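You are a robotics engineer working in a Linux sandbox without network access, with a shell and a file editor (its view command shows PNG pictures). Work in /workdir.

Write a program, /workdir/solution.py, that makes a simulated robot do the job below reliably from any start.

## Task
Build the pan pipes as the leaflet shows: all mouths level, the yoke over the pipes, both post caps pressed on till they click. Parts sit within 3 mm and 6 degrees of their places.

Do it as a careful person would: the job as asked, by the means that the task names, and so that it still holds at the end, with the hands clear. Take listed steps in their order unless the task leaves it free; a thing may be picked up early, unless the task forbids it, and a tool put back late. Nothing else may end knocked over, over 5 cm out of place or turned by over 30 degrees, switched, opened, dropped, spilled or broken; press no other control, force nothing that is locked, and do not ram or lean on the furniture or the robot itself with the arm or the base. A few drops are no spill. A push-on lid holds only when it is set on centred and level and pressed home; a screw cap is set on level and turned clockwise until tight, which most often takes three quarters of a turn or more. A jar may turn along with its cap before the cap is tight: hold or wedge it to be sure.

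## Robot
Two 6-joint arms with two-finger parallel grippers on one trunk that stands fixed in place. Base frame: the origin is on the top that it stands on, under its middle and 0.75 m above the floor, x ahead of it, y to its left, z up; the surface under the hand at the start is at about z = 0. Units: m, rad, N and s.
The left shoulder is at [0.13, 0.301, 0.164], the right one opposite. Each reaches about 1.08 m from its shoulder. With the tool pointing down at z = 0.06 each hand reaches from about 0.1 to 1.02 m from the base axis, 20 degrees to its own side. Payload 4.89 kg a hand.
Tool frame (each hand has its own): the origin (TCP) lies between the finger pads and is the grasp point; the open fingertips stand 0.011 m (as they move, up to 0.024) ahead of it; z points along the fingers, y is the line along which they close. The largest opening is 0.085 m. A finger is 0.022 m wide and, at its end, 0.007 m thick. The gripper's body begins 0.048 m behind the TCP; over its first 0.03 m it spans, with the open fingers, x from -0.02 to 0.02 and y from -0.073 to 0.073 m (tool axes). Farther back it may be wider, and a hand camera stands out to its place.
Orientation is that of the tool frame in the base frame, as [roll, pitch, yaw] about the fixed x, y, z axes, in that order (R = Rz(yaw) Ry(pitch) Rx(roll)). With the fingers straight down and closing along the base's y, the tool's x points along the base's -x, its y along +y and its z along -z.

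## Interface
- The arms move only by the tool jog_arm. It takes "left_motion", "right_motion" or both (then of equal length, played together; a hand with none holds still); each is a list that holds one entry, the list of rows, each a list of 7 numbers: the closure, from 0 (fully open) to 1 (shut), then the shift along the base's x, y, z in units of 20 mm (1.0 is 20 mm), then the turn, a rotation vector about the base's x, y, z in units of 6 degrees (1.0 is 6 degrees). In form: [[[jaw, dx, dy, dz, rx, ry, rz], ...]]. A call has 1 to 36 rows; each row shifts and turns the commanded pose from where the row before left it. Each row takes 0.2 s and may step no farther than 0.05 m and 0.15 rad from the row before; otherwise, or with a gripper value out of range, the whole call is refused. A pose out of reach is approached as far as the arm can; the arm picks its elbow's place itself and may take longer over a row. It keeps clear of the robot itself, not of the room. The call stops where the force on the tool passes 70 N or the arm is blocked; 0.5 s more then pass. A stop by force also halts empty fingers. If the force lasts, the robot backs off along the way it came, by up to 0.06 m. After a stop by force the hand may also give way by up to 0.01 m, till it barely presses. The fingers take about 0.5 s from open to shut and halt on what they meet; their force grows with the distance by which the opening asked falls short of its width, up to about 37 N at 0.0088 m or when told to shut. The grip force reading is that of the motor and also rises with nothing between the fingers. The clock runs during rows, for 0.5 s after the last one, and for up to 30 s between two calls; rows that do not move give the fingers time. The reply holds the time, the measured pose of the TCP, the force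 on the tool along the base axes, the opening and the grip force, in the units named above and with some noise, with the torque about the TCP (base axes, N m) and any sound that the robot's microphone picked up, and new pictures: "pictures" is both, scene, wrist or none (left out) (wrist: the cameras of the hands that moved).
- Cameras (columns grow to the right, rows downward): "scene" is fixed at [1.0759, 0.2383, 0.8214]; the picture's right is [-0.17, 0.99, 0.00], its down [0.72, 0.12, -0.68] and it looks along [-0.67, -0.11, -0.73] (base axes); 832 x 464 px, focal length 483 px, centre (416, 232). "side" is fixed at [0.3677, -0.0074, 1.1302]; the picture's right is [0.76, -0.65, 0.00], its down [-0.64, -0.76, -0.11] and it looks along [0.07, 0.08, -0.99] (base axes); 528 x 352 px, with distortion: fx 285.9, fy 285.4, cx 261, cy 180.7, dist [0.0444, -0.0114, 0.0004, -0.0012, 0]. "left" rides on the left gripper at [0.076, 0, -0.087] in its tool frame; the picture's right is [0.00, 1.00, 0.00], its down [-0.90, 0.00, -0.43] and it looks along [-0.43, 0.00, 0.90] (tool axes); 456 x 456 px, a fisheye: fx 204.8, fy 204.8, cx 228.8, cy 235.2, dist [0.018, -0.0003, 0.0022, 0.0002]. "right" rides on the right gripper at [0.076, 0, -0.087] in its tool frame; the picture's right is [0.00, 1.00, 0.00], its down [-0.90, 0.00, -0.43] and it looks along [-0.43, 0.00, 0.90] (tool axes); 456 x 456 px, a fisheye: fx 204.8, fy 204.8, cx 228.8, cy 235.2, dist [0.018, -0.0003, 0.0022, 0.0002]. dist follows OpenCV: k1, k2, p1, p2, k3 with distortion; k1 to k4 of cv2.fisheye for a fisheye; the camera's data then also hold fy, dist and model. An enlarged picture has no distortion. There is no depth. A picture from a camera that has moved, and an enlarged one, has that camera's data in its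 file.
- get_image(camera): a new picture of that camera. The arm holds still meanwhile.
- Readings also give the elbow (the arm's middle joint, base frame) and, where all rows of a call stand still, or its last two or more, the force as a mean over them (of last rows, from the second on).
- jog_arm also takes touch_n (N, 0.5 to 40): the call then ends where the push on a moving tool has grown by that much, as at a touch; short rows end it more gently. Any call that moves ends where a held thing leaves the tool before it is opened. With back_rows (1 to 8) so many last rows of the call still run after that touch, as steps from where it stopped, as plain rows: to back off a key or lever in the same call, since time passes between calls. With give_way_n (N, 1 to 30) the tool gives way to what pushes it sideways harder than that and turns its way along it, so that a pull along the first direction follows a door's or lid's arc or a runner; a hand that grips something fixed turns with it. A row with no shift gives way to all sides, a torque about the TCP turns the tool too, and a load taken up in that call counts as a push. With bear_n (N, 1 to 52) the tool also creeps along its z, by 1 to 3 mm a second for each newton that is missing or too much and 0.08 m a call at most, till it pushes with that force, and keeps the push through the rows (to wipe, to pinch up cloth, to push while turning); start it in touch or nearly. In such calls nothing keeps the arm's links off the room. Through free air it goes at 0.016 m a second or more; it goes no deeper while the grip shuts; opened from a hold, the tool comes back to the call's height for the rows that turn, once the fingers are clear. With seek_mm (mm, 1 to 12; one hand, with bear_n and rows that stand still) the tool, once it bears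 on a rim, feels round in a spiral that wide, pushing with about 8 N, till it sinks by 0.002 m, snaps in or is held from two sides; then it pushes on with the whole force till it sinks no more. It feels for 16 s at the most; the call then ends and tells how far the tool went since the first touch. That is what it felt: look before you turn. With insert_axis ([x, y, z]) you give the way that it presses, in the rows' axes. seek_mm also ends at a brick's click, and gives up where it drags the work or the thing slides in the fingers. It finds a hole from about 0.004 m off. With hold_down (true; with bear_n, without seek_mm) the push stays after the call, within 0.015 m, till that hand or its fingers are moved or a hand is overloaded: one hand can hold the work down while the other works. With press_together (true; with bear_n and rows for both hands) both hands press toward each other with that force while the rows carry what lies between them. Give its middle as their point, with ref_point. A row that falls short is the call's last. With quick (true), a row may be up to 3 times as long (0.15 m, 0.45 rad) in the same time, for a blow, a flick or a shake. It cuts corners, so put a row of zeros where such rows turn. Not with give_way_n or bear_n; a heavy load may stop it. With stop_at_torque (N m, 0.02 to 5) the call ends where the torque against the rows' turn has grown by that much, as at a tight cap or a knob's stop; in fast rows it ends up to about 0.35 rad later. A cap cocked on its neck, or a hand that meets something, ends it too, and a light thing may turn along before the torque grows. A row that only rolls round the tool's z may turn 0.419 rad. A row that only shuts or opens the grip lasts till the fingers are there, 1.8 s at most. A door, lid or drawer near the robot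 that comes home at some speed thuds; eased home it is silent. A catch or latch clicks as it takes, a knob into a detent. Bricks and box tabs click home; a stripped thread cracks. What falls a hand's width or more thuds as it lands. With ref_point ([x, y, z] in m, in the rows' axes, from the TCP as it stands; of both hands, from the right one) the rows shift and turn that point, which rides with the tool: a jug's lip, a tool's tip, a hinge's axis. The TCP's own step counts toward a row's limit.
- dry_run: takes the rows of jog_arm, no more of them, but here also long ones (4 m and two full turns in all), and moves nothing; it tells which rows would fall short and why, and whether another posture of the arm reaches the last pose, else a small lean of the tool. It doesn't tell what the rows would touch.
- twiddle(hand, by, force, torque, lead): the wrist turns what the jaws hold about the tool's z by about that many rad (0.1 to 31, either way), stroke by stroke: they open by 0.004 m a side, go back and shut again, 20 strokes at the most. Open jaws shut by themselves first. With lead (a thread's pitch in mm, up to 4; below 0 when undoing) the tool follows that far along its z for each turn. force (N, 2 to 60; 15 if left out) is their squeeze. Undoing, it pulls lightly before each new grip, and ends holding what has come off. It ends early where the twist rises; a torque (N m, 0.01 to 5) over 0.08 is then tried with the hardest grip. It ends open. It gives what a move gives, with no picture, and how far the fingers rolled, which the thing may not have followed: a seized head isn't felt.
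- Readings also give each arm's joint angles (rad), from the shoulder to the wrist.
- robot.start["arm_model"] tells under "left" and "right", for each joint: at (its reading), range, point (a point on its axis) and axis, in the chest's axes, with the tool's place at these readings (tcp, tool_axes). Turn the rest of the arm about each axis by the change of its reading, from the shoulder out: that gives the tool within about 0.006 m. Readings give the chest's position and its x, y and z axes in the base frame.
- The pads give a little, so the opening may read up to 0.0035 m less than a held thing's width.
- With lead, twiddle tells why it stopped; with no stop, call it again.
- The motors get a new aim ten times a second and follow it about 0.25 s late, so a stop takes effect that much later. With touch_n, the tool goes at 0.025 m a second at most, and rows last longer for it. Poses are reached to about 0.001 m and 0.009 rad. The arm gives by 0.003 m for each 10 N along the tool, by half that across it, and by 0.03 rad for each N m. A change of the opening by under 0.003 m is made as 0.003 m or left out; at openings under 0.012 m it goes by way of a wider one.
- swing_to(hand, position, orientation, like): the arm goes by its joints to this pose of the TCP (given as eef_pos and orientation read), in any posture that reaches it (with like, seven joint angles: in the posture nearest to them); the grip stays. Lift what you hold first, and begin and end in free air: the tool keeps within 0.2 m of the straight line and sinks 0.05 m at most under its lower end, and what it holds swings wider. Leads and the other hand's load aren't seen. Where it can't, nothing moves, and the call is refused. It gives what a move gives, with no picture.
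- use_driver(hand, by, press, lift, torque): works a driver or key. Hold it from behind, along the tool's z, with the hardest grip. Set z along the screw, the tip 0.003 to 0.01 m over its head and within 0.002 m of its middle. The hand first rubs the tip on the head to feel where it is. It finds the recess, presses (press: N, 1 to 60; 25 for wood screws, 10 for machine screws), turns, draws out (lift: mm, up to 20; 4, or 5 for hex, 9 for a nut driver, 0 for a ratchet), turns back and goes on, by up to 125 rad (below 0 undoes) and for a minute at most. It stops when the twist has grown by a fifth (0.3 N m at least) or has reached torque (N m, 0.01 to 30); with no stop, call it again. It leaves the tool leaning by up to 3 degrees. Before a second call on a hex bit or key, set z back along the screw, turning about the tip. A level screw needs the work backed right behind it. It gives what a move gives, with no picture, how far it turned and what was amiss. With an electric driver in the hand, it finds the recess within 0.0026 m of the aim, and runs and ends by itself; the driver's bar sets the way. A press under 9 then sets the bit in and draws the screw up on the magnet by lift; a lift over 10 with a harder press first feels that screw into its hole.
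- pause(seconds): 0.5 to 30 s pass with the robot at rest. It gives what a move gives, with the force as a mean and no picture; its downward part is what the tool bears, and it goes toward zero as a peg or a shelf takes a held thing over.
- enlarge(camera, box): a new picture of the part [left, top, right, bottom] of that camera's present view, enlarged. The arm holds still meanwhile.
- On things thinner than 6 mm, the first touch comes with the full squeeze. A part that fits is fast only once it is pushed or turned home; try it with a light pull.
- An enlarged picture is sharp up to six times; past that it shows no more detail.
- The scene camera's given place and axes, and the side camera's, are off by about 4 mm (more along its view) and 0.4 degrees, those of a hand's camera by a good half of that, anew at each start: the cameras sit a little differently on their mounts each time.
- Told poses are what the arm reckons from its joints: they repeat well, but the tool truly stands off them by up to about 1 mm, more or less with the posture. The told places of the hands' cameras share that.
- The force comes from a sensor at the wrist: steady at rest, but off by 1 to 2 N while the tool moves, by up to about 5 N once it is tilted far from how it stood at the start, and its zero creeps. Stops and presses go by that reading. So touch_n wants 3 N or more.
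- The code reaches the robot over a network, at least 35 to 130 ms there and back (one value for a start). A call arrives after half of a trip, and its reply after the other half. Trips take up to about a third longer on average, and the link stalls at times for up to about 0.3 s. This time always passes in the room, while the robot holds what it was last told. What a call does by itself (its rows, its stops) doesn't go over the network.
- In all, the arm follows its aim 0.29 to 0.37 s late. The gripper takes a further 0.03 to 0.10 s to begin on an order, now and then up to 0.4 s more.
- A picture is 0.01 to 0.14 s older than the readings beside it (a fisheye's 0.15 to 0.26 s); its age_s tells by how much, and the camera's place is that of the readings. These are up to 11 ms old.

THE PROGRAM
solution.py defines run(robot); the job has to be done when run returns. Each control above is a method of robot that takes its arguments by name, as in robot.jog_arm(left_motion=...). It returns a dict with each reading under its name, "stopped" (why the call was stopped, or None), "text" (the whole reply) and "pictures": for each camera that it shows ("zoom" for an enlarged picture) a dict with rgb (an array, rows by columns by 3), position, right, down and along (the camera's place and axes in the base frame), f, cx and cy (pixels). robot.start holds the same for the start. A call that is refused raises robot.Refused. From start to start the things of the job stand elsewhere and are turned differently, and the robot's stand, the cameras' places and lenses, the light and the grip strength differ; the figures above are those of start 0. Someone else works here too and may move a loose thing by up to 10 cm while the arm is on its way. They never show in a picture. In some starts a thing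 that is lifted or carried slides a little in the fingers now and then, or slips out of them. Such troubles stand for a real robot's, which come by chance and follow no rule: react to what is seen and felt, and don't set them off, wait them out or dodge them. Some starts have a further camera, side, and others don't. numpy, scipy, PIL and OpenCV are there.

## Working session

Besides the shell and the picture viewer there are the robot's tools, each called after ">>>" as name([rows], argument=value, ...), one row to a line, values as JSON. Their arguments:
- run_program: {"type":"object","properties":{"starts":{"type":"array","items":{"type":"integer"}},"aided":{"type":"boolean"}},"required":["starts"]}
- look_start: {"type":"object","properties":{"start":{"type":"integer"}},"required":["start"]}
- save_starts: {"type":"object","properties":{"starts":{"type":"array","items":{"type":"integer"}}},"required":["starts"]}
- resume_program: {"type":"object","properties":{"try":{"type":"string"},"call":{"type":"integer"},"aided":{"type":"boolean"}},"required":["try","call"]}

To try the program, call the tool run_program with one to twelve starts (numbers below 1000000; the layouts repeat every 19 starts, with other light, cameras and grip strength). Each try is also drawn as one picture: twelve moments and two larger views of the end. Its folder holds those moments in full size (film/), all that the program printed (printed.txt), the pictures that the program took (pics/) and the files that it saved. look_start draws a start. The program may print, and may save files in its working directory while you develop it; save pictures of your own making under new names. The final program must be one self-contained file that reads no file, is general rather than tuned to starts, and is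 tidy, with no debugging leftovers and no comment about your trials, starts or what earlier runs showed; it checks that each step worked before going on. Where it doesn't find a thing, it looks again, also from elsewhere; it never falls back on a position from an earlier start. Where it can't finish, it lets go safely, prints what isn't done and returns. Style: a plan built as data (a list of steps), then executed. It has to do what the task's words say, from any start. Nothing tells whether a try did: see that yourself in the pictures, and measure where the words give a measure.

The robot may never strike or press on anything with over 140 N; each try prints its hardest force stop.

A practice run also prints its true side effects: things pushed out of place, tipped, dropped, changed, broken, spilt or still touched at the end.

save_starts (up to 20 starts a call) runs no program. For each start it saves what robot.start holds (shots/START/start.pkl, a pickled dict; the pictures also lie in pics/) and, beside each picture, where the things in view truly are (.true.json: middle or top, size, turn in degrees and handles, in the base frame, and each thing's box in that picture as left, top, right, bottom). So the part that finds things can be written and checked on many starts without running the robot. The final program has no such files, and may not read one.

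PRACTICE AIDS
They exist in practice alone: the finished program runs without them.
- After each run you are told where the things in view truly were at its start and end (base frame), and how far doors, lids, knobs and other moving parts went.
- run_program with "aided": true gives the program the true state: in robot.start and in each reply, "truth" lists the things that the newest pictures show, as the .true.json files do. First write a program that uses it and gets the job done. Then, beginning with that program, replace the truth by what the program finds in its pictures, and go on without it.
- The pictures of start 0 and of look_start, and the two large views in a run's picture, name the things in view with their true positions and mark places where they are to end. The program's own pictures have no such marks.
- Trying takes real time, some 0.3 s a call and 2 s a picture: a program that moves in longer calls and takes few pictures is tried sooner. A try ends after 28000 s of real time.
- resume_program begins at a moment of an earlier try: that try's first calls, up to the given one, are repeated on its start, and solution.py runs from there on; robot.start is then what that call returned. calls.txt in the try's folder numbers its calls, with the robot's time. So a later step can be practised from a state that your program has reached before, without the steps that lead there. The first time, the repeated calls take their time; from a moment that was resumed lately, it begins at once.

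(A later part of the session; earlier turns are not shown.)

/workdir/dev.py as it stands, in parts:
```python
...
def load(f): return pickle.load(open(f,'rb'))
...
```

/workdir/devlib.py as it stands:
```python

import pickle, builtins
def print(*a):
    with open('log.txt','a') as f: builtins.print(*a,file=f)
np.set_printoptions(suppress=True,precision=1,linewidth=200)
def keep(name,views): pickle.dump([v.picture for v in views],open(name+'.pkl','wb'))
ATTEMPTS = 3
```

```bash
cd /workdir && cat src/d_find.py; cat dev.py dev/t2.py build.sh summ.sh showheld.py; ls dev; cat dev/devlib.py
```

```text
# ---------------------------------------------------------------- finding the parts from afar

MAT_COLOUR = np.array([110.0, 116.0, 132.0])


class Grid:
    """A level raster, on which views are laid over one another."""

    def __init__(self, pose, half, cell):
        x, y = np.meshgrid(*(np.arange(-h, h + cell / 2, cell) for h in half), indexing="ij")
        self.pose, self.cell = pose, cell
        self.points = pose(np.stack([x, y, 0 * x], -1)) * [1, 1, 0]

    def stack(self, views, layer, height):
        """The layer in each view, as if all lay at the height; NaN where a view doesn't show the place."""
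        sheets = []
        for view in views:
            pixels = view.project(self.points + UP * height)
            sheets.append(np.where(view.clear(pixels), view.sample(layer, pixels), np.nan))
        return np.array(sheets, np.float32)

    def near(self, pose, half):
        return (abs(pose.inverse()(self.points)[..., :2]) < half).all(-1)

    def mean(self, values, mask):
        """The mean of the known values under the mask, moved to each cell; NaN where few are known."""
        known, kernel = np.isfinite(values), mask.astype(np.float32) / mask.sum()
        total, share = (cv2.filter2D(v.astype(np.float32), -1, kernel, borderType=cv2.BORDER_CONSTANT)
                        for v in (np.where(known, values, 0), known))
        return np.where(share > 0.4, total / np.maximum(share, 0.4), np.nan)

    def stencil(self, radius, yaw=0.0):
        n = int(np.ceil(radius / self.cell))
        x, y = np.mgrid[-n:n + 1, -n:n + 1] * self.cell
        return x * np.cos(yaw) + y * np.sin(yaw), y * np.cos(yaw) - x * np.sin(yaw)

    def rectangle(self, values, half, band):
        """The place where a rectangle stands out most from the band round it, and by how much."""
        best, contrast = None, -np.inf
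        for yaw in np.radians(np.arange(-90, 90, 3)):
            x, y = self.stencil(np.linalg.norm(half + band), yaw)
            beyond = np.maximum(abs(x) - half[0], abs(y) - half[1])
            score = np.nan_to_num(self.mean(values, beyond < 0) - self.mean(values, (beyond > 0) & (beyond < band)), nan=-1)
            if score.max() > contrast:
                best, contrast = Pose.flat(self.points.reshape(-1, 3)[score.argmax()], self.pose.yaw + yaw), score.max()
        return best, contrast

    def spots(self, values, inner, outer, least):
        """How much small round things stand out, and where, of those that do by at least so much."""
        distance = np.hypot(*self.stencil(outer))
        score = np.nan_to_num(self.mean(values, distance < inner)
                              - self.mean(values, (distance > outer - 0.004) & (distance <= outer)), nan=-1)
        peaks = (score == ndimage.maximum_filter(score, footprint=distance < outer)) & (score > least)
        return zip(score[peaks], self.points[peaks])


def ranked(sheets, share):
    """For each cell, the value that this share of the views which show it fall short of."""
    count = np.isfinite(sheets).sum(0)
    index = np.round(share * np.maximum(count - 1, 0)).astype(int)
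    return np.take_along_axis(np.sort(sheets, 0), index[None], 0)[0]


def find_board(views):
    """The blue mat that the kit is laid out on."""
    grid = Grid(Pose((0.45, 0.1, 0)), (0.45, 0.9), 0.01)
    votes = []
    for warmth in grid.stack(views, "warm", BOARD_TOP):
        if np.isfinite(warmth).any():
            blue = np.nanquantile(warmth, 0.6) - warmth
            votes.append(np.where(np.isfinite(blue) & (blue > -0.07), (blue > 0.045) & (blue < 0.2), np.nan))
    board, contrast = grid.rectangle(np.nan_to_num(ranked(np.array(votes), 0.6), nan=0.4), BOARD_HALF, 0.04)
    return board if contrast > 0.4 else None


def balance(views, board):
    """Sets the camera's gains so that the mat gets its known colour."""
    points = Grid(board, BOARD_HALF - 0.02, 0.01).points.reshape(-1, 3) + UP * BOARD_TOP
    colours = []
    for view in views:
        pixels = view.project(points)
        u = pixels[view.clear(pixels)].round().astype(int)
        colours.append(view.picture["rgb"][u[:, 1], u[:, 0]].astype(float))
        view.layers.clear()
    colours = np.vstack(colours)
    blue = colours[:, 2] / (colours[:, 0] + 10)
    views[0].lens.gain = MAT_COLOUR / np.median(colours[blue > np.quantile(blue, 0.3)], 0)


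def fit_board(views, board):
    """The board's exact place, from where the mat meets its wooden border."""
    def outlines(pose):
        edge = rectangle(BOARD_HALF - BORDER, BOARD_TOP, 0.02)
        return [in_clear(loop(view, pose, "warm", edge, hole=True), pose) for view in views]

    return fit_pose(board, outlines, [0.02, 0.02, 0, 0, 0, 0.05], (0.02, 0.014, 0.008))[0]


def floor_at(board, point):
    return BOARD_TOP if (abs(board.inverse()(point)[:2]) < BOARD_HALF + 0.003).all() else 0.0


def find_frame(views, board, filled, yaw):
    """The frame's rough place. The dark sockets tell its ends apart; once some are filled, its last yaw does."""
    grid = Grid(board, BOARD_HALF + 0.08, 0.003)
    values = np.clip(ranked(grid.stack(views, "warm", FRAME_PLATE), 0.3), -0.05, 0.1)
    frame, contrast = grid.rectangle(values, FRAME_HALF, 0.015)
    print("find frame", frame.p * 1000, np.degrees(frame.yaw), contrast)  # dev
    if contrast < 0.06:
        return None
    if filled:
        return frame * Pose.flat((0, 0, 0), np.pi * (np.cos(frame.yaw - yaw) < 0))

    def darkness(pose):
        middles, rims = pose(RIMS), pose(RIMS[:, None] + [(0, -0.011, 0), (0, 0.011, 0)])
        return sum(((view.sample("light", view.project(rims)).mean(1) - view.sample("light", view.project(middles)))
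                    * view.clear(view.project(middles))).sum() for view in views)

    shifts = [(dx, dy, 0) for dx in np.arange(-2, 3) * 0.003 for dy in np.arange(-2, 3) * 0.003]
    return max((frame * Pose.flat(shift, spin) for shift in shifts for spin in (0, np.pi)), key=darkness)


def find_yoke(views, board, frame):
    """The yoke's rough pose, on its sleepers or flat on the board."""
    grid, height = Grid(board, BOARD_HALF + 0.12, 0.003), YOKE_REST - 0.005
    values = np.clip(ranked(grid.stack(views, "red", height), 0.6), -0.03, 0.1)
    values[grid.near(frame, FRAME_HALF + 0.01)] = np.nan
    rough, contrast = grid.rectangle(values, YOKE_HALF, 0.012)

    def outlines(pose):
        return [in_clear(silhouette(view, pose, "red", YOKE_CORNERS, 0.004), pose) for view in views]

    yoke, share = fit_pose(rough.shifted(UP * height), outlines, [0.005, 0.005, 0.005, 0, 0.002, 0.03],
                           (0.008, 0.005, 0.003), least=0.008, snug=0.001)
    print("find yoke", yoke.p * 1000, np.degrees(yoke.yaw), np.degrees(yoke.lean), contrast, share)  # dev
    return yoke if contrast > 0.025 else None


def mouth_score(views, middles, core=0.001):
    """How much the places look like a pipe's mouth, in the three views that see them most steeply."""
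    scores, slants = [], []
    for view in views:
        bore, rim = (view.project(middles[..., None, :] + ring(r, n=n)) for r, n in ((core, 4), (0.007, 8)))
        bright, clear = np.sort(view.sample("light", rim), -1)[..., :6].mean(-1), view.clear(rim).all(-1)
        golden = np.clip(np.sort(view.sample("gold", rim), -1)[..., :6].mean(-1) / 0.15, 0, 1)
        scores.append(clear * golden * (bright - view.sample("light", bore).mean(-1)) / (bright + 0.1))
        slants.append(np.where(clear, unit(middles - view.camera.p)[..., 2], 0))
    return np.take_along_axis(np.array(scores), np.argsort(slants, 0)[:3], 0).mean(0)


def find_pipes(views, board, frame, lengths):
    """The mouths of the pipes of these lengths that stand outside the frame; None for one that doesn't show."""
    grid = Grid(board, BOARD_HALF + 0.12, 0.002)
    golden = np.min([ranked(grid.stack(views, "gold", z), 0.2) for z in (0.025, 0.04, 0.055)], 0) > 0.1
    places = grid.points[ndimage.binary_dilation(golden, iterations=2) & ~grid.near(frame, FRAME_HALF)]
    middles = places[:, None] + UP * np.arange(0.072, 0.2, 0.003)[:, None]
    scores, mouths, merits = mouth_score(views, middles), [], []
    while len(mouths) < len(lengths) + 2 and scores.size and scores.max() > 0.2:
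        rough = middles.reshape(-1, 3)[scores.argmax()]
        merits.append(scores.max())
        scores[np.linalg.norm(places - rough * [1, 1, 0], axis=1) < 0.022] = 0
        fine = rough + np.mgrid[-2:3, -2:3, -4:5].reshape(3, -1).T * 0.0007
        mouths.append(fine[mouth_score(views, fine, 0.0025).argmax()])
    print("mouths", np.array([(*m * 1000, s * 100) for s, m in zip(merits, mouths)]).T)  # dev
    heights = np.array([mouth[2] - floor_at(board, mouth) for mouth in mouths])

    def match(offset):
        misfit = abs(heights - offset - np.array(lengths)[:, None])
        gain = np.where(misfit < 0.0045, np.array(merits) - 30 * misfit, 0)
        pairs = {i: k for i, k in zip(*linear_sum_assignment(gain, maximize=True)) if gain[i, k] > 0}
        return sum(gain[pair] for pair in pairs.items()), pairs

    offsets = [-0.001] if views[0].lens.calibrated else np.arange(-0.016, 0.016, 0.001)
    pairs = max(map(match, offsets), key=lambda result: result[0])[1]
    return [mouths[pairs[i]] if i in pairs else None for i in range(len(lengths))]


def find_caps(views, board, known):
    """The tops of small golden things that stand clear of the known points, the plainest first."""
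    grid, found = Grid(board, BOARD_HALF + 0.14, 0.002), []
    for floor in (0.0, BOARD_TOP):
        values = np.minimum(ranked(grid.stack(views, "gold", floor + 0.008), 0.4), 0.25)
        found += [(score, place + UP * (floor + CAP_HEIGHT)) for score, place in grid.spots(values, 0.006, 0.017, 0.06)
                  if floor_at(board, place) == floor and np.linalg.norm((known - place)[:, :2], axis=1).min() > 0.008]
    print("caps", [(round(float(s), 2), p * 1000) for s, p in sorted(found, key=lambda f: -f[0])][:6])  # dev
    tops = []
    for _, top in sorted(found, key=lambda f: -f[0]):
        if all(np.linalg.norm(top - other) > 2 * CAP_RADIUS for other in tops):
            tops.append(top)
    return tops


import itertools, pickle, glob, json, sys
import cv2, numpy as np
from scipy import ndimage
from scipy.optimize import least_squares, linear_sum_assignment
from scipy.spatial import cKDTree
from scipy.spatial.transform import Rotation
from mont import mont
np.set_printoptions(suppress=True,precision=2,linewidth=160)
def load(f): return pickle.load(open(f,'rb'))
for _f in sorted(glob.glob('/workdir/src/*.py')): exec(compile(open(_f).read(),_f,'exec'))
def draw(view,pose,outs,scale=2,im=None):
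    if im is None: im=cv2.resize(view.picture['rgb'][:,:,::-1].copy(),None,fx=scale,fy=scale,interpolation=cv2.INTER_CUBIC)
    for o in outs:
        if o.view is view:
            for u in (view.project(pose(o.points))+0.5)*scale-0.5:
                if abs(u).max()<5000: cv2.circle(im,tuple(int(v) for v in np.round(u)),1 if scale>1 else 0,(0,255,0),-1)
    return im
Y0={0:.06,2:.26}
for s in (3,4,11,18):Y0[s]=.11
for s in (5,6,8,10,13,14,16):Y0[s]=.16
for s in (1,7,9,12,15,17):Y0[s]=.31
def pic(f):
    d=json.load(open(f.replace('.png','.json'))); d['rgb']=cv2.imread(f)[:,:,::-1].copy(); return d
def keep(*a): pass
def state(d,n):
    class U(pickle.Unpickler):
        def persistent_load(s,k): return None if k=='robot' else globals()[k]
    job=Job.__new__(Job); job.__dict__.update(U(open(f'/workdir/runs/{d}/state{n}.pkl','rb')).load()); return job
RESUME = None
def run(robot):
    import traceback
    job=Job.__new__(Job); first=0
    class P(pickle.Pickler):
        def persistent_id(s,o):
            if o is robot: return 'robot'
            if isinstance(o,type) and o.__name__ in globals() and globals()[o.__name__] is o and o.__module__==Job.__module__: return o.__name__
        def reducer_override(s,o):
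            if type(o).__module__==Job.__module__ and not isinstance(o,type): return (object.__new__,(type(o),),o.__dict__)
            return NotImplemented
    class U(pickle.Unpickler):
        def persistent_load(s,k): return robot if k=='robot' else globals()[k]
    if RESUME:
        first=RESUME[1]; job.__dict__.update(U(open(f'/workdir/runs/{RESUME[0]}/state{first}.pkl','rb')).load())
    else: job.__init__(robot)
    try:
        for n,step in list(enumerate(PLAN))[first:]:
            try:
                P(open(f'state{n}.pkl','wb')).dump(dict(job.__dict__))
            except Exception as e: print('nostate',repr(e))
            print("STEP",n,step[0],job.arms[0].readings['time'])
            if not perform(job,*step):
                print("GAVE UP"); job.let_go(); return
        print("DONE", job.arms[0].readings['time'])
    except Exception:
        print(traceback.format_exc())
#!/bin/bash
# build.sh            -> final, dev lines stripped
# build.sh dev/x.py   -> dev build with logging and the override
if [ -n "$1" ]; then cat /workdir/src/*.py /workdir/devlib.py "$1" > /workdir/solution.py
else cat /workdir/src/*.py | grep -v '# dev$' > /workdir/solution.py; fi
python3 -m py_compile /workdir/solution.py
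#!/bin/bash
# summ.sh runs/NNN_* : troubles and outliers
for d in "$@"; do echo "== $d"; python3 - "$d" <<'PY'
import sys,re
L=open(sys.argv[1]+'/log.txt').read().split('\n')
step=''
for l in L:
    if l.startswith('STEP'): step=l.split()[1]
    show=any(k in l for k in ('Trying','GAVE','DONE','Trace','Error','SLIP','HEARD','set down','stir','Letting'))
    nums=[float(x) for x in re.findall(r'-?\d+\.?\d*(?:e-?\d+)?',l)]
    if l.startswith(' held'):
        v=nums[1:]
        if max(map(abs,v[6:9]))>2.5 or v[9]<0.72: show=True
    if l.startswith('  frame') and (max(map(abs,nums[:2]))>1 or nums[3]<0.55): show=True
    if l.startswith(' grasp') and (nums[1]>0 or not l.endswith('None')): show=True; l=l[:60]
    if l.startswith(' after') and nums[3]>2.5: show=True
    if l.startswith('frame') and nums[-1]<0.7: show=True
    if show: print(step,l[:170])
PY
done
exec(open('/workdir/dev.py').read())
d=sys.argv[1]; ims=[]
for n in sys.argv[2:]:
    pics,p,R,err,gain,name=load(f'{d}/held{n}.pkl'); L=Lens(); L.error=err; L.gain=gain; pose=Pose(p,R)
    views=[View(x,L) for x in pics.values()]
    class A:
        it=iter(views); pose=Pose((0,0,0),views[0].told.R@Arm.MOUNT.R.T)
        def zoom(s,*a,**k): return next(s.it)
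    part=Yoke() if name=='yoke' else Cap() if 'cap' in name else Pipe(NOTES.index(name[:-5]))
    outs=part.look_in_hand(A(),pose)(pose)
    for v in views: ims.append(cv2.resize(draw(v,pose,outs,2),(600,600),interpolation=cv2.INTER_AREA))
while len(ims)%3: ims.append(ims[0]*0)
cv2.imwrite('v/t.png',np.vstack([np.hstack(ims[i:i+3]) for i in range(0,len(ims),3)]))
t1.py
t2.py
t3.py
t4.pycat: dev/devlib.py: No such file or directory
```

```bash
cd /workdir && ls runs/022_start29 runs/022_start29/pics | head -150; tail -60 runs/022_start29/log.txt
```

```text
runs/022_start29:
calib.pkl
calls.txt
film
film.png
frame1.pkl
frame2.pkl
held1.pkl
held10.pkl
held11.pkl
held12.pkl
held13.pkl
held14.pkl
held15.pkl
held16.pkl
held17.pkl
held18.pkl
held19.pkl
held2.pkl
held20.pkl
held21.pkl
held22.pkl
held23.pkl
held3.pkl
held4.pkl
held5.pkl
held6.pkl
held7.pkl
held8.pkl
held9.pkl
log.txt
pics
printed.txt
solution.py
state0.pkl
state1.pkl
state10.pkl
state11.pkl
state12.pkl
state13.pkl
state14.pkl
state2.pkl
state3.pkl
state4.pkl
state5.pkl
state6.pkl
state7.pkl
state8.pkl
state9.pkl
survey1.pkl
survey2.pkl

runs/022_start29/pics:
000_left.json
000_left.png
000_right.json
000_right.png
000_scene.json
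000_scene.png
000_side.json
000_side.png
006_left.json
006_left.png
008_left.json
008_left.png
011_left.json
011_left.png
013_left.json
013_left.png
016_left.json
016_left.png
018_left.json
018_left.png
021_left.json
021_left.png
025_zoom.json
025_zoom.png
028_zoom.json
028_zoom.png
032_zoom.json
032_zoom.png
035_zoom.json
035_zoom.png
039_zoom.json
039_zoom.png
042_zoom.json
042_zoom.png
046_zoom.json
046_zoom.png
049_zoom.json
049_zoom.png
053_zoom.json
053_zoom.png
056_zoom.json
056_zoom.png
058_zoom.json
058_zoom.png
061_zoom.json
061_zoom.png
063_zoom.json
063_zoom.png
067_zoom.json
067_zoom.png
070_zoom.json
070_zoom.png
075_zoom.json
075_zoom.png
076_zoom.json
076_zoom.png
078_zoom.json
078_zoom.png
079_zoom.json
079_zoom.png
080_zoom.json
080_zoom.png
087_zoom.json
087_zoom.png
091_zoom.json
091_zoom.png
094_zoom.json
094_zoom.png
098_zoom.json
098_zoom.png
099_zoom.json
099_zoom.png
102_zoom.json
102_zoom.png
103_zoom.json
103_zoom.png
104_zoom.json
104_zoom.png
110_zoom.json
110_zoom.png
113_zoom.json
113_zoom.png
117_zoom.json
117_zoom.png
121_zoom.json
121_zoom.png
122_zoom.json
122_zoom.png
124_zoom.json
124_zoom.png
125_zoom.json
125_zoom.png
126_zoom.json
126_zoom.png
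132_zoom.json
132_zoom.png
135_zoom.json
 grasp post cap 53 22 1.06 None
  cap [286.9 201.1  24. ] 0.92
  cap [286.8 200.9  24. ] 1.0
 width 0.0158 39.7 [ 0.2 -1.1  0.1]
 set down [264.8 189.5  24. ] 0.05740000000000001
 down [264.6 189.7  24. ] [ 1.1 -1.7  0.5]
 grasp post cap 90 0 0.06 None
  cap [264.3 189.9  24. ] 1.0
  cap [264.5 189.4  24. ] 1.0
 width 0.0155 39.7 [ 0.5 -0.4  0.6]
 held 21 [-0.1  0.4  0.1] [0. 0. 0.] [-0.1  0.4  0.1] 0.72 0.0155 0.004 0
  frame [-0.1 -0.1  0. ] 0.76
 miss [-0.4 -0.6  0. ]
 miss [0.7 0.4 0. ]
 lower [360.7 265.5 186.2] stopped in row 3 (le [ 0.1 -0.7  0.2] [16.  3.  0.]
 stir [360.3 265.6 180.6] None [-0.2  0.2 -0.2]
 seated [ 0.4 -0.3  1.4] [-2.   0.7  8.6]
   again [-0.9  0.1 -2.8]
  cap [360.4 265.  178. ] 1.0
STEP 13 press the first cap till it clicks 446.3
 press 10 [-0.6 -0.1  1.4] [-2.1 -0.8  9.6]
   HEARD snap 455.1 [359.9 266.  201.9]
 press 25 [-0.3  0.1 -0.1] [-8.   0.9 25.3]
   again [ 0.1 -0.2 -8.2]
STEP 14 put on the second cap 458.5
 grasp post cap 180 15 1.34 None
  cap [149.2 188.   15. ] 0.84
  cap [148.7 188.3  15. ] 0.97
 width 0.0158 39.7 [ 0.3 -0.1  1.9]
 set down [184.9 149.3  24. ] 0.056499999999999995
 down [185.6 149.2  24. ] [ 0.  -0.9  1.2]
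 grasp post cap 270 0 0.03 None
  cap [182.9 149.3  24. ] 1.0
  cap [183. 150.  24.] 1.0
 width 0.0158 40.1 [-0.4 -0.4  0.3]
 held 22 [-0.8  1.6 -3.9] [0. 0. 0.] [-0.8  1.6 -3.9] 0.9 0.0158 0.004 0
  frame [0.3 0.4 0. ] 0.81
 miss [-0.2  0.1  0. ]
 lower [360.1  54.  182.7] stopped in row 3 (le [-0.1 -0.9  0.6] [12. -3.  1.]
 seated [-0.  -0.5  4.7] [-0.9  0.3  7.7]
   HEARD thud 504.1 [360.5  50.9 198.2]
   again [-0.3  0.2 -2.9]
  cap [360.5  77.1 178. ] 0.7
Trying to put on the second cap: the post cap does not sit in its place.
find frame [359.9 159.7   0. ] -89.8786635117539 0.13484234
caps [(0.16, array([199.1,  65.4,  24. ])), (0.16, array([231.1,  65.4,  24. ])), (0.1, array([361.3, -16.3,  24. ])), (0.08, array([159.3, -38.7,  24. ])), (0.07, array([ 165.7, -236.7,   24. ])), (0.07, array([159.2,  23.3,  24. ]))]
frame [360.4 160.2   0. ] -89.8915144020412 0.76
 grasp post cap 270 0 0.29 None
  cap [360.4  76.5 178. ] 0.69
  cap [360.5  77.  178. ] 0.75
 width 0.0155 40.0 [ 0.3 -1.1  0.3]
   again [ 0.2 -0.7 12. ]
 held 23 [-0.4 -6.2 -4. ] [0. 0. 0.] [-0.4 -6.2 -4. ] 0.69 0.0152 0.004 0
  frame [-0.2  0.   0. ] 0.29
Trying to put on the second cap: the frame is not where it was.
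   again [ -0.4   1.2 -11.3]
   HEARD thud 583.5 [448.5 382.5 279.4]
   SLIP 583.5 [448.5 382.5 279.4] stopped in row 5 (left hand): the held thing left the tool; the commanded pose is now the measured one
Trying to put on the second cap: the part slipped out of the fingers.
GAVE UP
```

```bash
cd /workdir && sed -i "s/Cap() if/Cap(1) if/" showheld.py && python3 showheld.py runs/022_start29 21 22 23 && cp v/t.png v/a.png && python3 showheld.py runs/022_start37 $(ls runs/022_start37/held*.pkl | sed 's/.*held//;s/.pkl//' | sort -n | tail -3) && cp v/t.png v/b.png; tail -45 runs/022_start37/log.txt
```

```text
  frame [ 0.1 -0.4  0. ] 0.86
 miss [ 0.5 -0.2 -0. ]
 lower [359.9 215.4 185.9] stopped in row 3 (le [ 0.3 -0.8  0.1] [15. -2.  1.]
 stir [360.2 215.5 179.6] None [-0.3 -0.2  2.8]
 seated [0.4 0.2 1.5] [-1.1  0.3  7.7]
   again [-0.1 -0.3 -2.9]
  cap [360.3 214.3 178. ] 1.0
STEP 13 press the first cap till it clicks 502.8
 press 10 [-0.1 -0.3  1.5] [-2.2 -0.1 10.5]
   HEARD snap 511.6 [360.  215.2 202.3]
 press 25 [ 0.  -0.1  0.3] [-5.9  1.1 23.8]
   again [ 0.   0.1 -9.4]
STEP 14 put on the second cap 515.0
 grasp post cap 270 0 0.03 None
  cap [238.  -31.9  24. ] 0.89
  cap [237.8 -31.   24. ] 0.8
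 width 0.0159 32.8 [-0.9 -0.4 -0.2]
 held 22 [-0.4  1.  -4. ] [0. 0. 0.] [-0.4  1.  -4. ] 0.71 0.0159 0.004 0
  frame [0.  0.3 0. ] 0.8
 miss [0.5 0.3 0. ]
 lower [359.3   3.5 182.7] stopped in row 3 (le [-0.2 -0.7  0.5] [11. -5.  2.]
 seated [-0.5 -0.3  4.7] [-1.3  0.1  7.7]
   HEARD thud 541.2 [359.5   1.4 197.4]
   again [ 0.   0.3 -3.6]
  cap [360.   25.8 178. ] 0.62
Trying to put on the second cap: the post cap does not sit in its place.
find frame [360.2 109.5   0. ] -89.93643414390267 0.13484554
caps [(0.22, array([ 369.4, -100.4,   24. ])), (0.14, array([197.1, 203.4,  24. ])), (0.13, array([231.1, 203.4,  24. ])), (0.07, array([159.2,  63.3,  24. ])), (0.07, array([ 225.6, -284.6,   24. ])), (0.07, array([159.2,  95.3,  24. ]))]
frame [360.  109.5   0. ] -89.95568868256461 0.97
 grasp post cap 270 0 0.29 None
  cap [360.1  26.2 178. ] 0.67
  cap [360.1  26.4 178. ] 0.66
 width 0.0156 33.2 [ 0.5 -1.  -0.1]
   again [ 0.2 -0.4  7.5]
 held 23 [ 0.3 -7.1 -4. ] [0. 0. 0.] [ 0.3 -7.1 -4. ] 0.57 0.0156 0.004 0
  frame [ 0.  -0.1  0. ] 0.27
Trying to put on the second cap: the frame is not where it was.
   again [-0.5  1.2 -6.2]
find frame [360.2 109.5   0. ] -89.93643414390267 0.1365571
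frame [357.4 109.9   0. ] -88.67358505185581 0.33
Trying to put on the second cap: the frame could not be measured.
GAVE UP
 set down [465.1 219.7  24. ] 0.08961458505037304
   again [-0.   0.2  6. ]
 down [465.4 219.5  36.9] [ 0.  -0.3  1.6]
```

View /workdir/v/a.png

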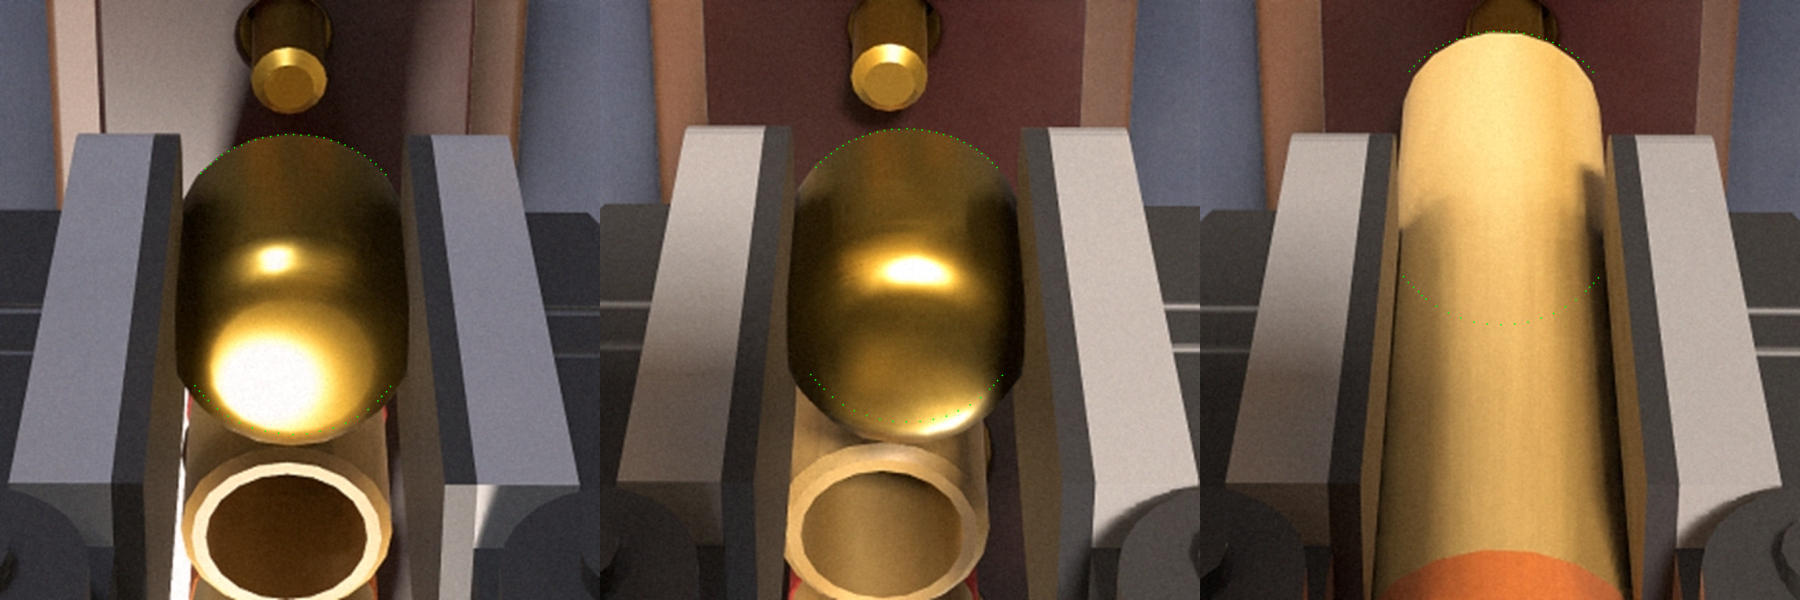

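```bash
cd /workdir
sed -n '/STEP 11/,$p' runs/022_start39/log.txt | cut -c1-200; echo ======; sed -n '/STEP 11/,$p' runs/022_start31/log.txt | cut -c1-200
```

```text
STEP 11 lay the yoke over the pipes 424.0
 grasp yoke 90 22 0.92 None
  yoke [214.8 310.3  29. ] -90.02327934001906 1.002007838379388 0.89
  yoke [214.8 309.9  29.2] -90.03121640206066 1.0193686001490383 0.88
 width 0.032 28.0 [ 0.6  0.5 -0.4]
 held 19 [-0.1 -0.3 -0.1] [-0.1  1.9  1.5] [-0.1 -0.3 -0.1] 0.89 0.032 0 0
 held 20 [-0.4 -0.2 -0.4] [-0.   3.1 -0. ] [-0.4 -0.2 -0.4] 0.8 0.032 0 0
 miss [ 0.8 -0.7  0. ]
 miss [-0.4  0.2  0. ]
 lower [360.4 309.1 162.8] None [0.6 1.  1.7] [-19.   8.   3.]
  yoke [360.3 314.1 154.1] -89.94973416727623 1.315822346069211 0.45
Trying to lay the yoke over the pipes: the yoke does not sit in its place.
find frame [359.7 309.5   0. ] -90.02423997163235 0.13632104
caps [(0.3, array([284.8, 379.5,  24. ])), (0.28, array([440.7, 189.5,  24. ])), (0.06, array([160.8, 451.6,  24. ]))]
frame [360.1 309.5   0. ] -90.19023114897621 0.78
 grasp yoke 270 0 0.08 None
  yoke [360.6 309.2 161.9] -90.1220614249128 0.49311053595862075 0.66
  yoke [360.6 309.  161. ] -90.04525395173017 0.6785950766933146 0.66
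 width 0.0316 27.2 [-0.1  0.8  0.5]
 held 21 [ 0.   0.1 -0.3] [-0.  -0.6  0.6] [ 0.   0.1 -0.3] 0.74 0.0316 0 0
 held 22 [-0.3  0.   0.7] [-0.  -0.5 -0.7] [-0.3  0.   0.7] 0.88 0.0316 0 0
 miss [ 0.4 -0.3  0. ]
 lower [359.9 310.1 163. ] None [0.7 0.9 1.7] [-25.  12.   0.]
  yoke [360.  309.8 162.3] -90.07250808234613 0.1530163675317143 0.7
STEP 12 put on the first cap 520.7
 grasp post cap 75 45 1.49 None
  cap [283.2 379.   24. ] 0.85
  cap [282.8 379.   24. ] 1.0
 width 0.016 27.6 [1.5 1.6 0.3]
 set down [264.7 179.5  24. ] 0.20520000000000005
 down [264.8 179.9  24.2] [1.5 1.3 0.8]
 grasp post cap 90 0 0.04 None
  cap [264.5 179.6  24. ] 0.95
  cap [264.6 179.5  24. ] 1.0
 width 0.0156 28.1 [1.1 0.8 0.4]
 held 23 [-0.2  0.5  0.1] [0. 0. 0.] [-0.2  0.5  0.1] 0.88 0.0156 0 0
  frame [-0.4  0.1  0. ] 0.78
 miss [ 0.7  0.1 -0. ]
 miss [-0.1 -0.  -0. ]
 lower [360.  415.7 181.1] None [0.8 1.2 1.1] [-18.  11.   2.]
 seated [0.5 0.4 1.3] [-1.5  0.7  8.4]
   again [-0.3 -0.1 -2.8]
  cap [360.5 415.  178. ] 1.0
STEP 13 press the first cap till it clicks 579.6
 press 10 [-0.1 -0.   1.2] [-0.7  0.4  9.2]
 press 25 [0.1 0.1 0.9] [-4.3 -0.8 24.3]
   HEARD snap 591.0 [360.3 415.3 202. ]
 press 38 [ 0.3 -0.3  0. ] [-7.2 -2.6 37.8]
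   again [ -0.2   0.  -14. ]
STEP 14 put on the second cap 594.5
 grasp post cap 218 15 0.83 None
  cap [442.2 189.5  24. ] 0.56
  cap [439.7 187.4  24. ] 1.0
Trying to put on the second cap: the post cap has moved.
find frame [359.7 309.5   0. ] -90.02423997163235 0.13639067
caps [(0.28, array([440.7, 189.5,  24. ])), (0.12, array([200.7, 215.6,  24. ])), (0.06, array([492.8, 449.4,  24. ])), (0.06, array([160.9, 671.6,  24. ]))]
frame [360.7 310.4   0. ] -90.49530331956247 0.41
Trying to put on the second cap: the frame could not be measured.
find frame [359.7 309.5   0. ] -90.02423997163235 0.13762446
caps [(0.28, array([440.7, 189.5,  24. ])), (0.07, array([160.8, 463.6,  24. ])), (0.06, array([490.9, 561.4,  24. ])), (0.06, array([160.8, 487.6,  24. ]))]
frame [358.3 310.7   0. ] -89.12652152721492 0.34
Trying to put on the second cap: the frame could not be measured.
GAVE UP
======
STEP 11 lay the yoke over the pipes 394.1
 grasp yoke 90 22 0.92 None
  yoke [215.4 310.6  29.3] -89.81420256504897 1.1051492382635568 0.87
  yoke [215.4 310.6  28.8] -89.82944040361483 0.3420797225814708 0.84
 width 0.032 33.9 [ 0.1  0.6 -0.9]
 held 19 [ 0.4 -0.3 -0.3] [-0.1  0.4 -0.9] [ 0.4 -0.3 -0.3] 0.85 0.032 0 0
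 held 20 [-0.6 -0.3 -0.3] [ 0.  -0.5 -1. ] [-0.6 -0.3 -0.3] 0.82 0.032 0 0
 miss [0.6 0.1 0. ]
 miss [-0.4 -0.   0. ]
 lower [360.  310.2 162.4] None [ 1.   1.  -0.3] [-18.  16.   9.]
  yoke [360.3 314.2 154.6] -89.65269997854739 1.256498553352233 0.45
Trying to lay the yoke over the pipes: the yoke does not sit in its place.
find frame [360.2 310.6   0. ] -89.8750167718723 0.13515742
caps [(0.24, array([379.6, 150.6,  24. ])), (0.24, array([147.2, 316.1,  15. ])), (0.14, array([231.4, 216.3,  24. ])), (0.13, array([199.4, 216.2,  24. ])), (0.07, array([160. , -31.9,  24. ])), (0.0
frame [360.1 310.1   0. ] -89.88830213310871 0.76
 grasp yoke 270 0 0.08 None
  yoke [359.7 309.5 162.2] -90.21555295837108 0.17121635014729353 0.63
  yoke [359.7 309.4 161.5] -90.19873116197915 0.28306720219662573 0.64
 width 0.0316 34.7 [ 0.4  0.4 -0.6]
 held 21 [-0.2 -0.  -0.2] [-0.1 -2.   0.9] [-0.2 -0.  -0.2] 0.74 0.0316 0 0
 held 22 [0.1 0.  0.6] [-0.   0.3 -0.6] [0.1 0.  0.6] 0.89 0.0316 0 0
 miss [ 0.  -0.6  0. ]
 miss [0.2 0.3 0. ]
 lower [360.3 310.1 162.9] stopped in row 16 (l [ 0.   0.9 -0.3] [-16.   5.   6.]
  yoke [360.2 309.9 161.9] -90.12823276001579 0.1178947703946647 0.69
STEP 12 put on the first cap 495.9
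 grasp post cap 45 22 1.03 None
  cap [379.  149.2  24. ] 0.9
  cap [378.9 148.9  24. ] 0.95
 width 0.016 34.8 [ 1.4  0.3 -1. ]
 set down [265.5 180.4  24. ] 0.1172
 down [265.6 179.9  24.1] [ 1.1  0.3 -0.4]
 grasp post cap 90 0 0.05 None
  cap [265.3 180.6  24. ] 1.0
  cap [265.2 180.3  24. ] 1.0
 width 0.0156 34.8 [0.8 0.6 0.1]
 held 23 [-0.1  0.5  0.1] [0. 0. 0.] [-0.1  0.5  0.1] 0.86 0.0156 0 0
  frame [ 0.3 -0.   0. ] 0.91
 miss [ 0.7  0.3 -0. ]
 miss [-0.4 -0.8 -0. ]
 lower [360.2 416.  185.8] stopped in row 3 (le [ 0.3  1.  -1.4] [-9.  9.  1.]
 stir [360.2 415.9 179.5] None [-0.3  4.4  2.2]
 seated [ 0.4 -0.1  1.5] [-0.4  0.9  7.6]
   again [-0.5 -0.7 -3.8]
  cap [360.2 415.1 178. ] 0.98
STEP 13 press the first cap till it clicks 560.0
 press 10 [0.1 0.2 1.2] [-1.8 -0.1 11. ]
   HEARD snap 569.2 [360.3 416.1 202.2]
 press 25 [0.1 0.1 0.2] [-5.6 -1.  24.8]
   again [ 0.   0.  -9.4]
STEP 14 put on the second cap 572.8
 grasp post cap 142 30 3.06 None
  cap [146.7 316.3  15. ] 0.9
  cap [146.7 315.8  15. ] 1.0
 width 0.0 28.6 [ 0.3  1.4 -0.7]
Trying to put on the second cap: the post cap is not in the fingers.
find frame [360.2 310.6   0. ] -89.8750167718723 0.13509265
caps [(0.23, array([135.2, 330.1,  15. ])), (0.14, array([231.4, 216.3,  24. ])), (0.14, array([199.4, 216.2,  24. ])), (0.07, array([160. , -23.9,  24. ])), (0.07, array([280.1, -83.6,  24. ])), (0.0
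frame [358.5 311.    0. ] -89.15249815528523 0.33
Trying to put on the second cap: the frame could not be measured.
find frame [360.2 310.6   0. ] -89.8750167718723 0.1368762
caps [(0.22, array([135.2, 332.1,  15. ])), (0.07, array([ 218.2, -153.8,   15. ])), (0.07, array([198.1, -85.8,  24. ])), (0.06, array([160.9, 452.1,  24. ])), (0.06, array([164.1, -83.9,  24. ])), (
frame [362.6 310.9   0. ] -91.44755129755524 0.34
Trying to put on the second cap: the frame could not be measured.
GAVE UP
```

```bash
cd /workdir && tail -50 runs/022_start39/calls.txt | cut -c1-160; ls runs/022_start39/pics | tail -30
```

```text
347 608.4 s jog_arm
348 611.4 s jog_arm
349 614.7 s jog_arm
350 614.8 s get_image
351 617.8 s jog_arm
352 617.8 s get_image
353 620.8 s jog_arm
354 620.9 s get_image
355 623.8 s jog_arm
356 623.9 s get_image
357 626.9 s jog_arm
358 626.9 s get_image
359 629.9 s jog_arm
360 630.0 s get_image
361 633.0 s jog_arm
362 633.0 s get_image
363 638.8 s jog_arm
364 638.8 s enlarge
365 641.4 s jog_arm
366 641.5 s enlarge
367 644.5 s jog_arm
368 644.5 s enlarge
369 647.1 s jog_arm
370 647.1 s enlarge
371 648.6 s jog_arm
372 650.4 s jog_arm
373 654.9 s jog_arm
374 655.0 s get_image
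375 658.0 s jog_arm
376 658.0 s get_image
377 661.0 s jog_arm
378 661.1 s get_image
379 664.1 s jog_arm
380 664.1 s get_image
381 667.1 s jog_arm
382 667.1 s get_image
383 670.1 s jog_arm
384 670.2 s get_image
385 673.2 s jog_arm
386 673.2 s get_image
387 679.0 s jog_arm
388 679.1 s enlarge
389 681.7 s jog_arm
390 681.7 s enlarge
391 684.7 s jog_arm
392 684.8 s enlarge
393 687.4 s jog_arm
394 687.4 s enlarge
395 689.5 s jog_arm
396 690.8 s jog_arm
410_zoom.json
410_zoom.png
412_zoom.json
412_zoom.png
414_zoom.json
414_zoom.png
416_zoom.json
416_zoom.png
420_left.json
420_left.png
422_left.json
422_left.png
424_left.json
424_left.png
426_left.json
426_left.png
428_left.json
428_left.png
430_left.json
430_left.png
433_left.json
433_left.png
435_zoom.json
435_zoom.png
437_zoom.json
437_zoom.png
439_zoom.json
439_zoom.png
441_zoom.json
441_zoom.png
```

```bash
cd /workdir && grep -n enlarge runs/022_start39/calls.txt | awk '$2>440' | cut -d: -f2 | awk '{printf "%s(%s) ",$1,$2}'; echo; ls runs/022_start39/pics/*zoom.png | sed 's/.*\///;s/_zoom.png//' | tail -32 | tr '\n' ' '; echo;  grep -n enlarge runs/022_start31/calls.txt | awk '$2>410' | cut -d: -f2 | awk '{printf "%s(%s) ",$1,$2}'; echo; ls runs/022_start31/pics/*zoom.png | sed 's/.*\///;s/_zoom.png//' | tail -32 | tr '\n' ' '; cat devlib.py mont.py
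```

```text
248(440.3) 250(444.4) 256(455.4) 274(489.1) 276(491.8) 278(494.8) 280(497.4) 283(500.7) 286(505.1) 289(508.8) 291(511.3) 296(520.8) 300(532.7) 303(536.8) 318(556.0) 321(560.1) 324(566.7) 325(566.8) 333(579.7) 343(602.9) 346(607.0) 364(638.8) 366(641.5) 368(644.5) 370(647.1) 388(679.1) 390(681.7) 392(684.8) 394(687.4) 
277 281 284 287 289 296 315 317 319 321 324 327 331 333 338 342 346 361 364 368 369 377 388 391 410 412 414 416 435 437 439 441 
243(410.9) 245(415.2) 251(426.6) 269(461.2) 271(464.0) 273(467.1) 275(469.9) 278(473.3) 281(477.8) 284(481.7) 286(484.3) 292(496.0) 296(508.1) 299(512.3) 311(530.6) 314(534.8) 317(541.6) 318(541.8) 328(560.2) 346(581.1) 349(585.3) 368(620.5) 370(623.3) 372(626.5) 374(629.2) 392(662.3) 394(665.1) 396(668.3) 398(671.0) 
271 274 277 281 283 289 309 311 313 315 318 321 324 326 333 337 341 353 356 360 361 371 390 393 413 415 417 419 438 440 442 445 
import pickle, builtins
def print(*a):
    with open('log.txt','a') as f: builtins.print(*a,file=f)
np.set_printoptions(suppress=True,precision=1,linewidth=200)
def keep(name,views): pickle.dump([v.picture for v in views],open(name+'.pkl','wb'))
ATTEMPTS = 3
import sys,cv2,numpy as np,glob
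def mont(files,out,cols,scale=1.0):
    ims=[cv2.imread(f) if isinstance(f,str) else f for f in files]
    h=max(i.shape[0] for i in ims); w=max(i.shape[1] for i in ims)
    ims=[cv2.copyMakeBorder(i,0,h-i.shape[0],0,w-i.shape[1],cv2.BORDER_CONSTANT) for i in ims]
    while len(ims)%cols: ims.append(np.zeros_like(ims[0]))
    m=np.vstack([np.hstack(ims[i:i+cols]) for i in range(0,len(ims),cols)])
    if scale!=1: m=cv2.resize(m,None,fx=scale,fy=scale,interpolation=cv2.INTER_CUBIC if scale>1 else cv2.INTER_AREA)
    cv2.imwrite(out,m)
if __name__=='__main__':
    mont(sys.argv[4:],sys.argv[1],int(sys.argv[2]),float(sys.argv[3]))
```

```bash
cd /workdir && a=runs/022_start39/pics; b=runs/022_start31/pics; python3 mont.py v/a.png 4 0.45 $a/388_zoom.png $a/391_zoom.png $b/390_zoom.png $b/393_zoom.png $a/296_zoom.png $a/342_zoom.png $a/410_zoom.png $a/414_zoom.png; python3 -c "
import cv2; print(cv2.imread('/workdir/v/a.png').shape)"
```

```text
(410, 821, 3)
```

View /workdir/v/a.png

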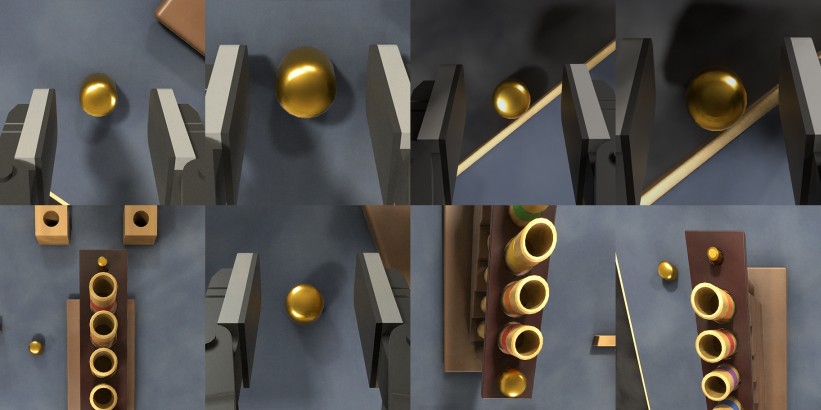

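```bash
cd /workdir && ls runs | tr '\n' ' '; ls shots | tr '\n' ' '; python3 - <<'EOF'
import json,glob
f=sorted(glob.glob('/workdir/shots/12/pics/*.true.json'))
print(f)
d=json.load(open(f[-1])); print(json.dumps(d)[:900])
EOF
cat runs/022_start39/pics/388_zoom.json
```

```text
002_start18 003_start18 004_start18 005_start18 006_start18 007_start18 008_start18 009_start18 010_start0 010_start12 010_start13 010_start4 011_start0 011_start12 012_start12 013_start12 014_start12 015_start0 015_start12 016_start0 017_start20 017_start21 017_start22 017_start23 018_start0 019_start0 020_start12 021_start12 022_start29 022_start31 022_start32 022_start33 022_start37 022_start39 0 1 10 11 12 13 14 15 16 17 18 2 3 4 5 6 7 8 9 ['/workdir/shots/12/pics/000_left.true.json', '/workdir/shots/12/pics/000_right.true.json', '/workdir/shots/12/pics/000_scene.true.json', '/workdir/shots/12/pics/000_side.true.json']
{"time_s": 0.0, "things": [{"name": "do pipe", "centre": [0.405, 0.52, 0.096], "size": [0.016, 0.016, 0.174], "yaw": -90.0, "tilt": 0, "foot_top_z": [0.009, 0.183], "box": [197, 110, 207, 161]}, {"name": "re pipe", "centre": [0.305, 0.1, 0.087], "size": [0.016, 0.016, 0.156], "yaw": -90.0, "tilt": 0, "foot_top_z": [0.009, 0.165], "box": [177, 220, 193, 277]}, {"name": "mi pipe", "centre": [0.305, 0.59, 0.079], "size": [0.016, 0.016, 0.14], "yaw": -90.0, "tilt": 0, "foot_top_z": [0.009, 0.149], "box": [157, 114, 165, 154]}, {"name": "fa pipe", "centre": [0.405, 0.03, 0.075], "size": [0.016, 0.016, 0.133], "yaw": -90.0, "tilt": 0, "foot_top_z": [0.009, 0.142], "box": [240, 245, 249, 293]}, {"name": "sol pipe", "centre": [0.305, 0.52, 0.069], "size": [0.016, 0.016, 0.119], "yaw": -90.0, "tilt": 0, "foot_top_z": [0.009, 0.128], "box": [160, 133, 171, 166]}, {"name": "la pipe", "centre":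 [0.3
{"position": [0.4009, 0.1605, 0.1723], "right": [-0.6028, 0.798, -0.0001], "down": [0.7843, 0.5924, 0.1841], "along": [0.1468, 0.1108, -0.983], "f": 871.6, "cx": 215.2, "cy": 124.7, "age_s": 0.192}
```

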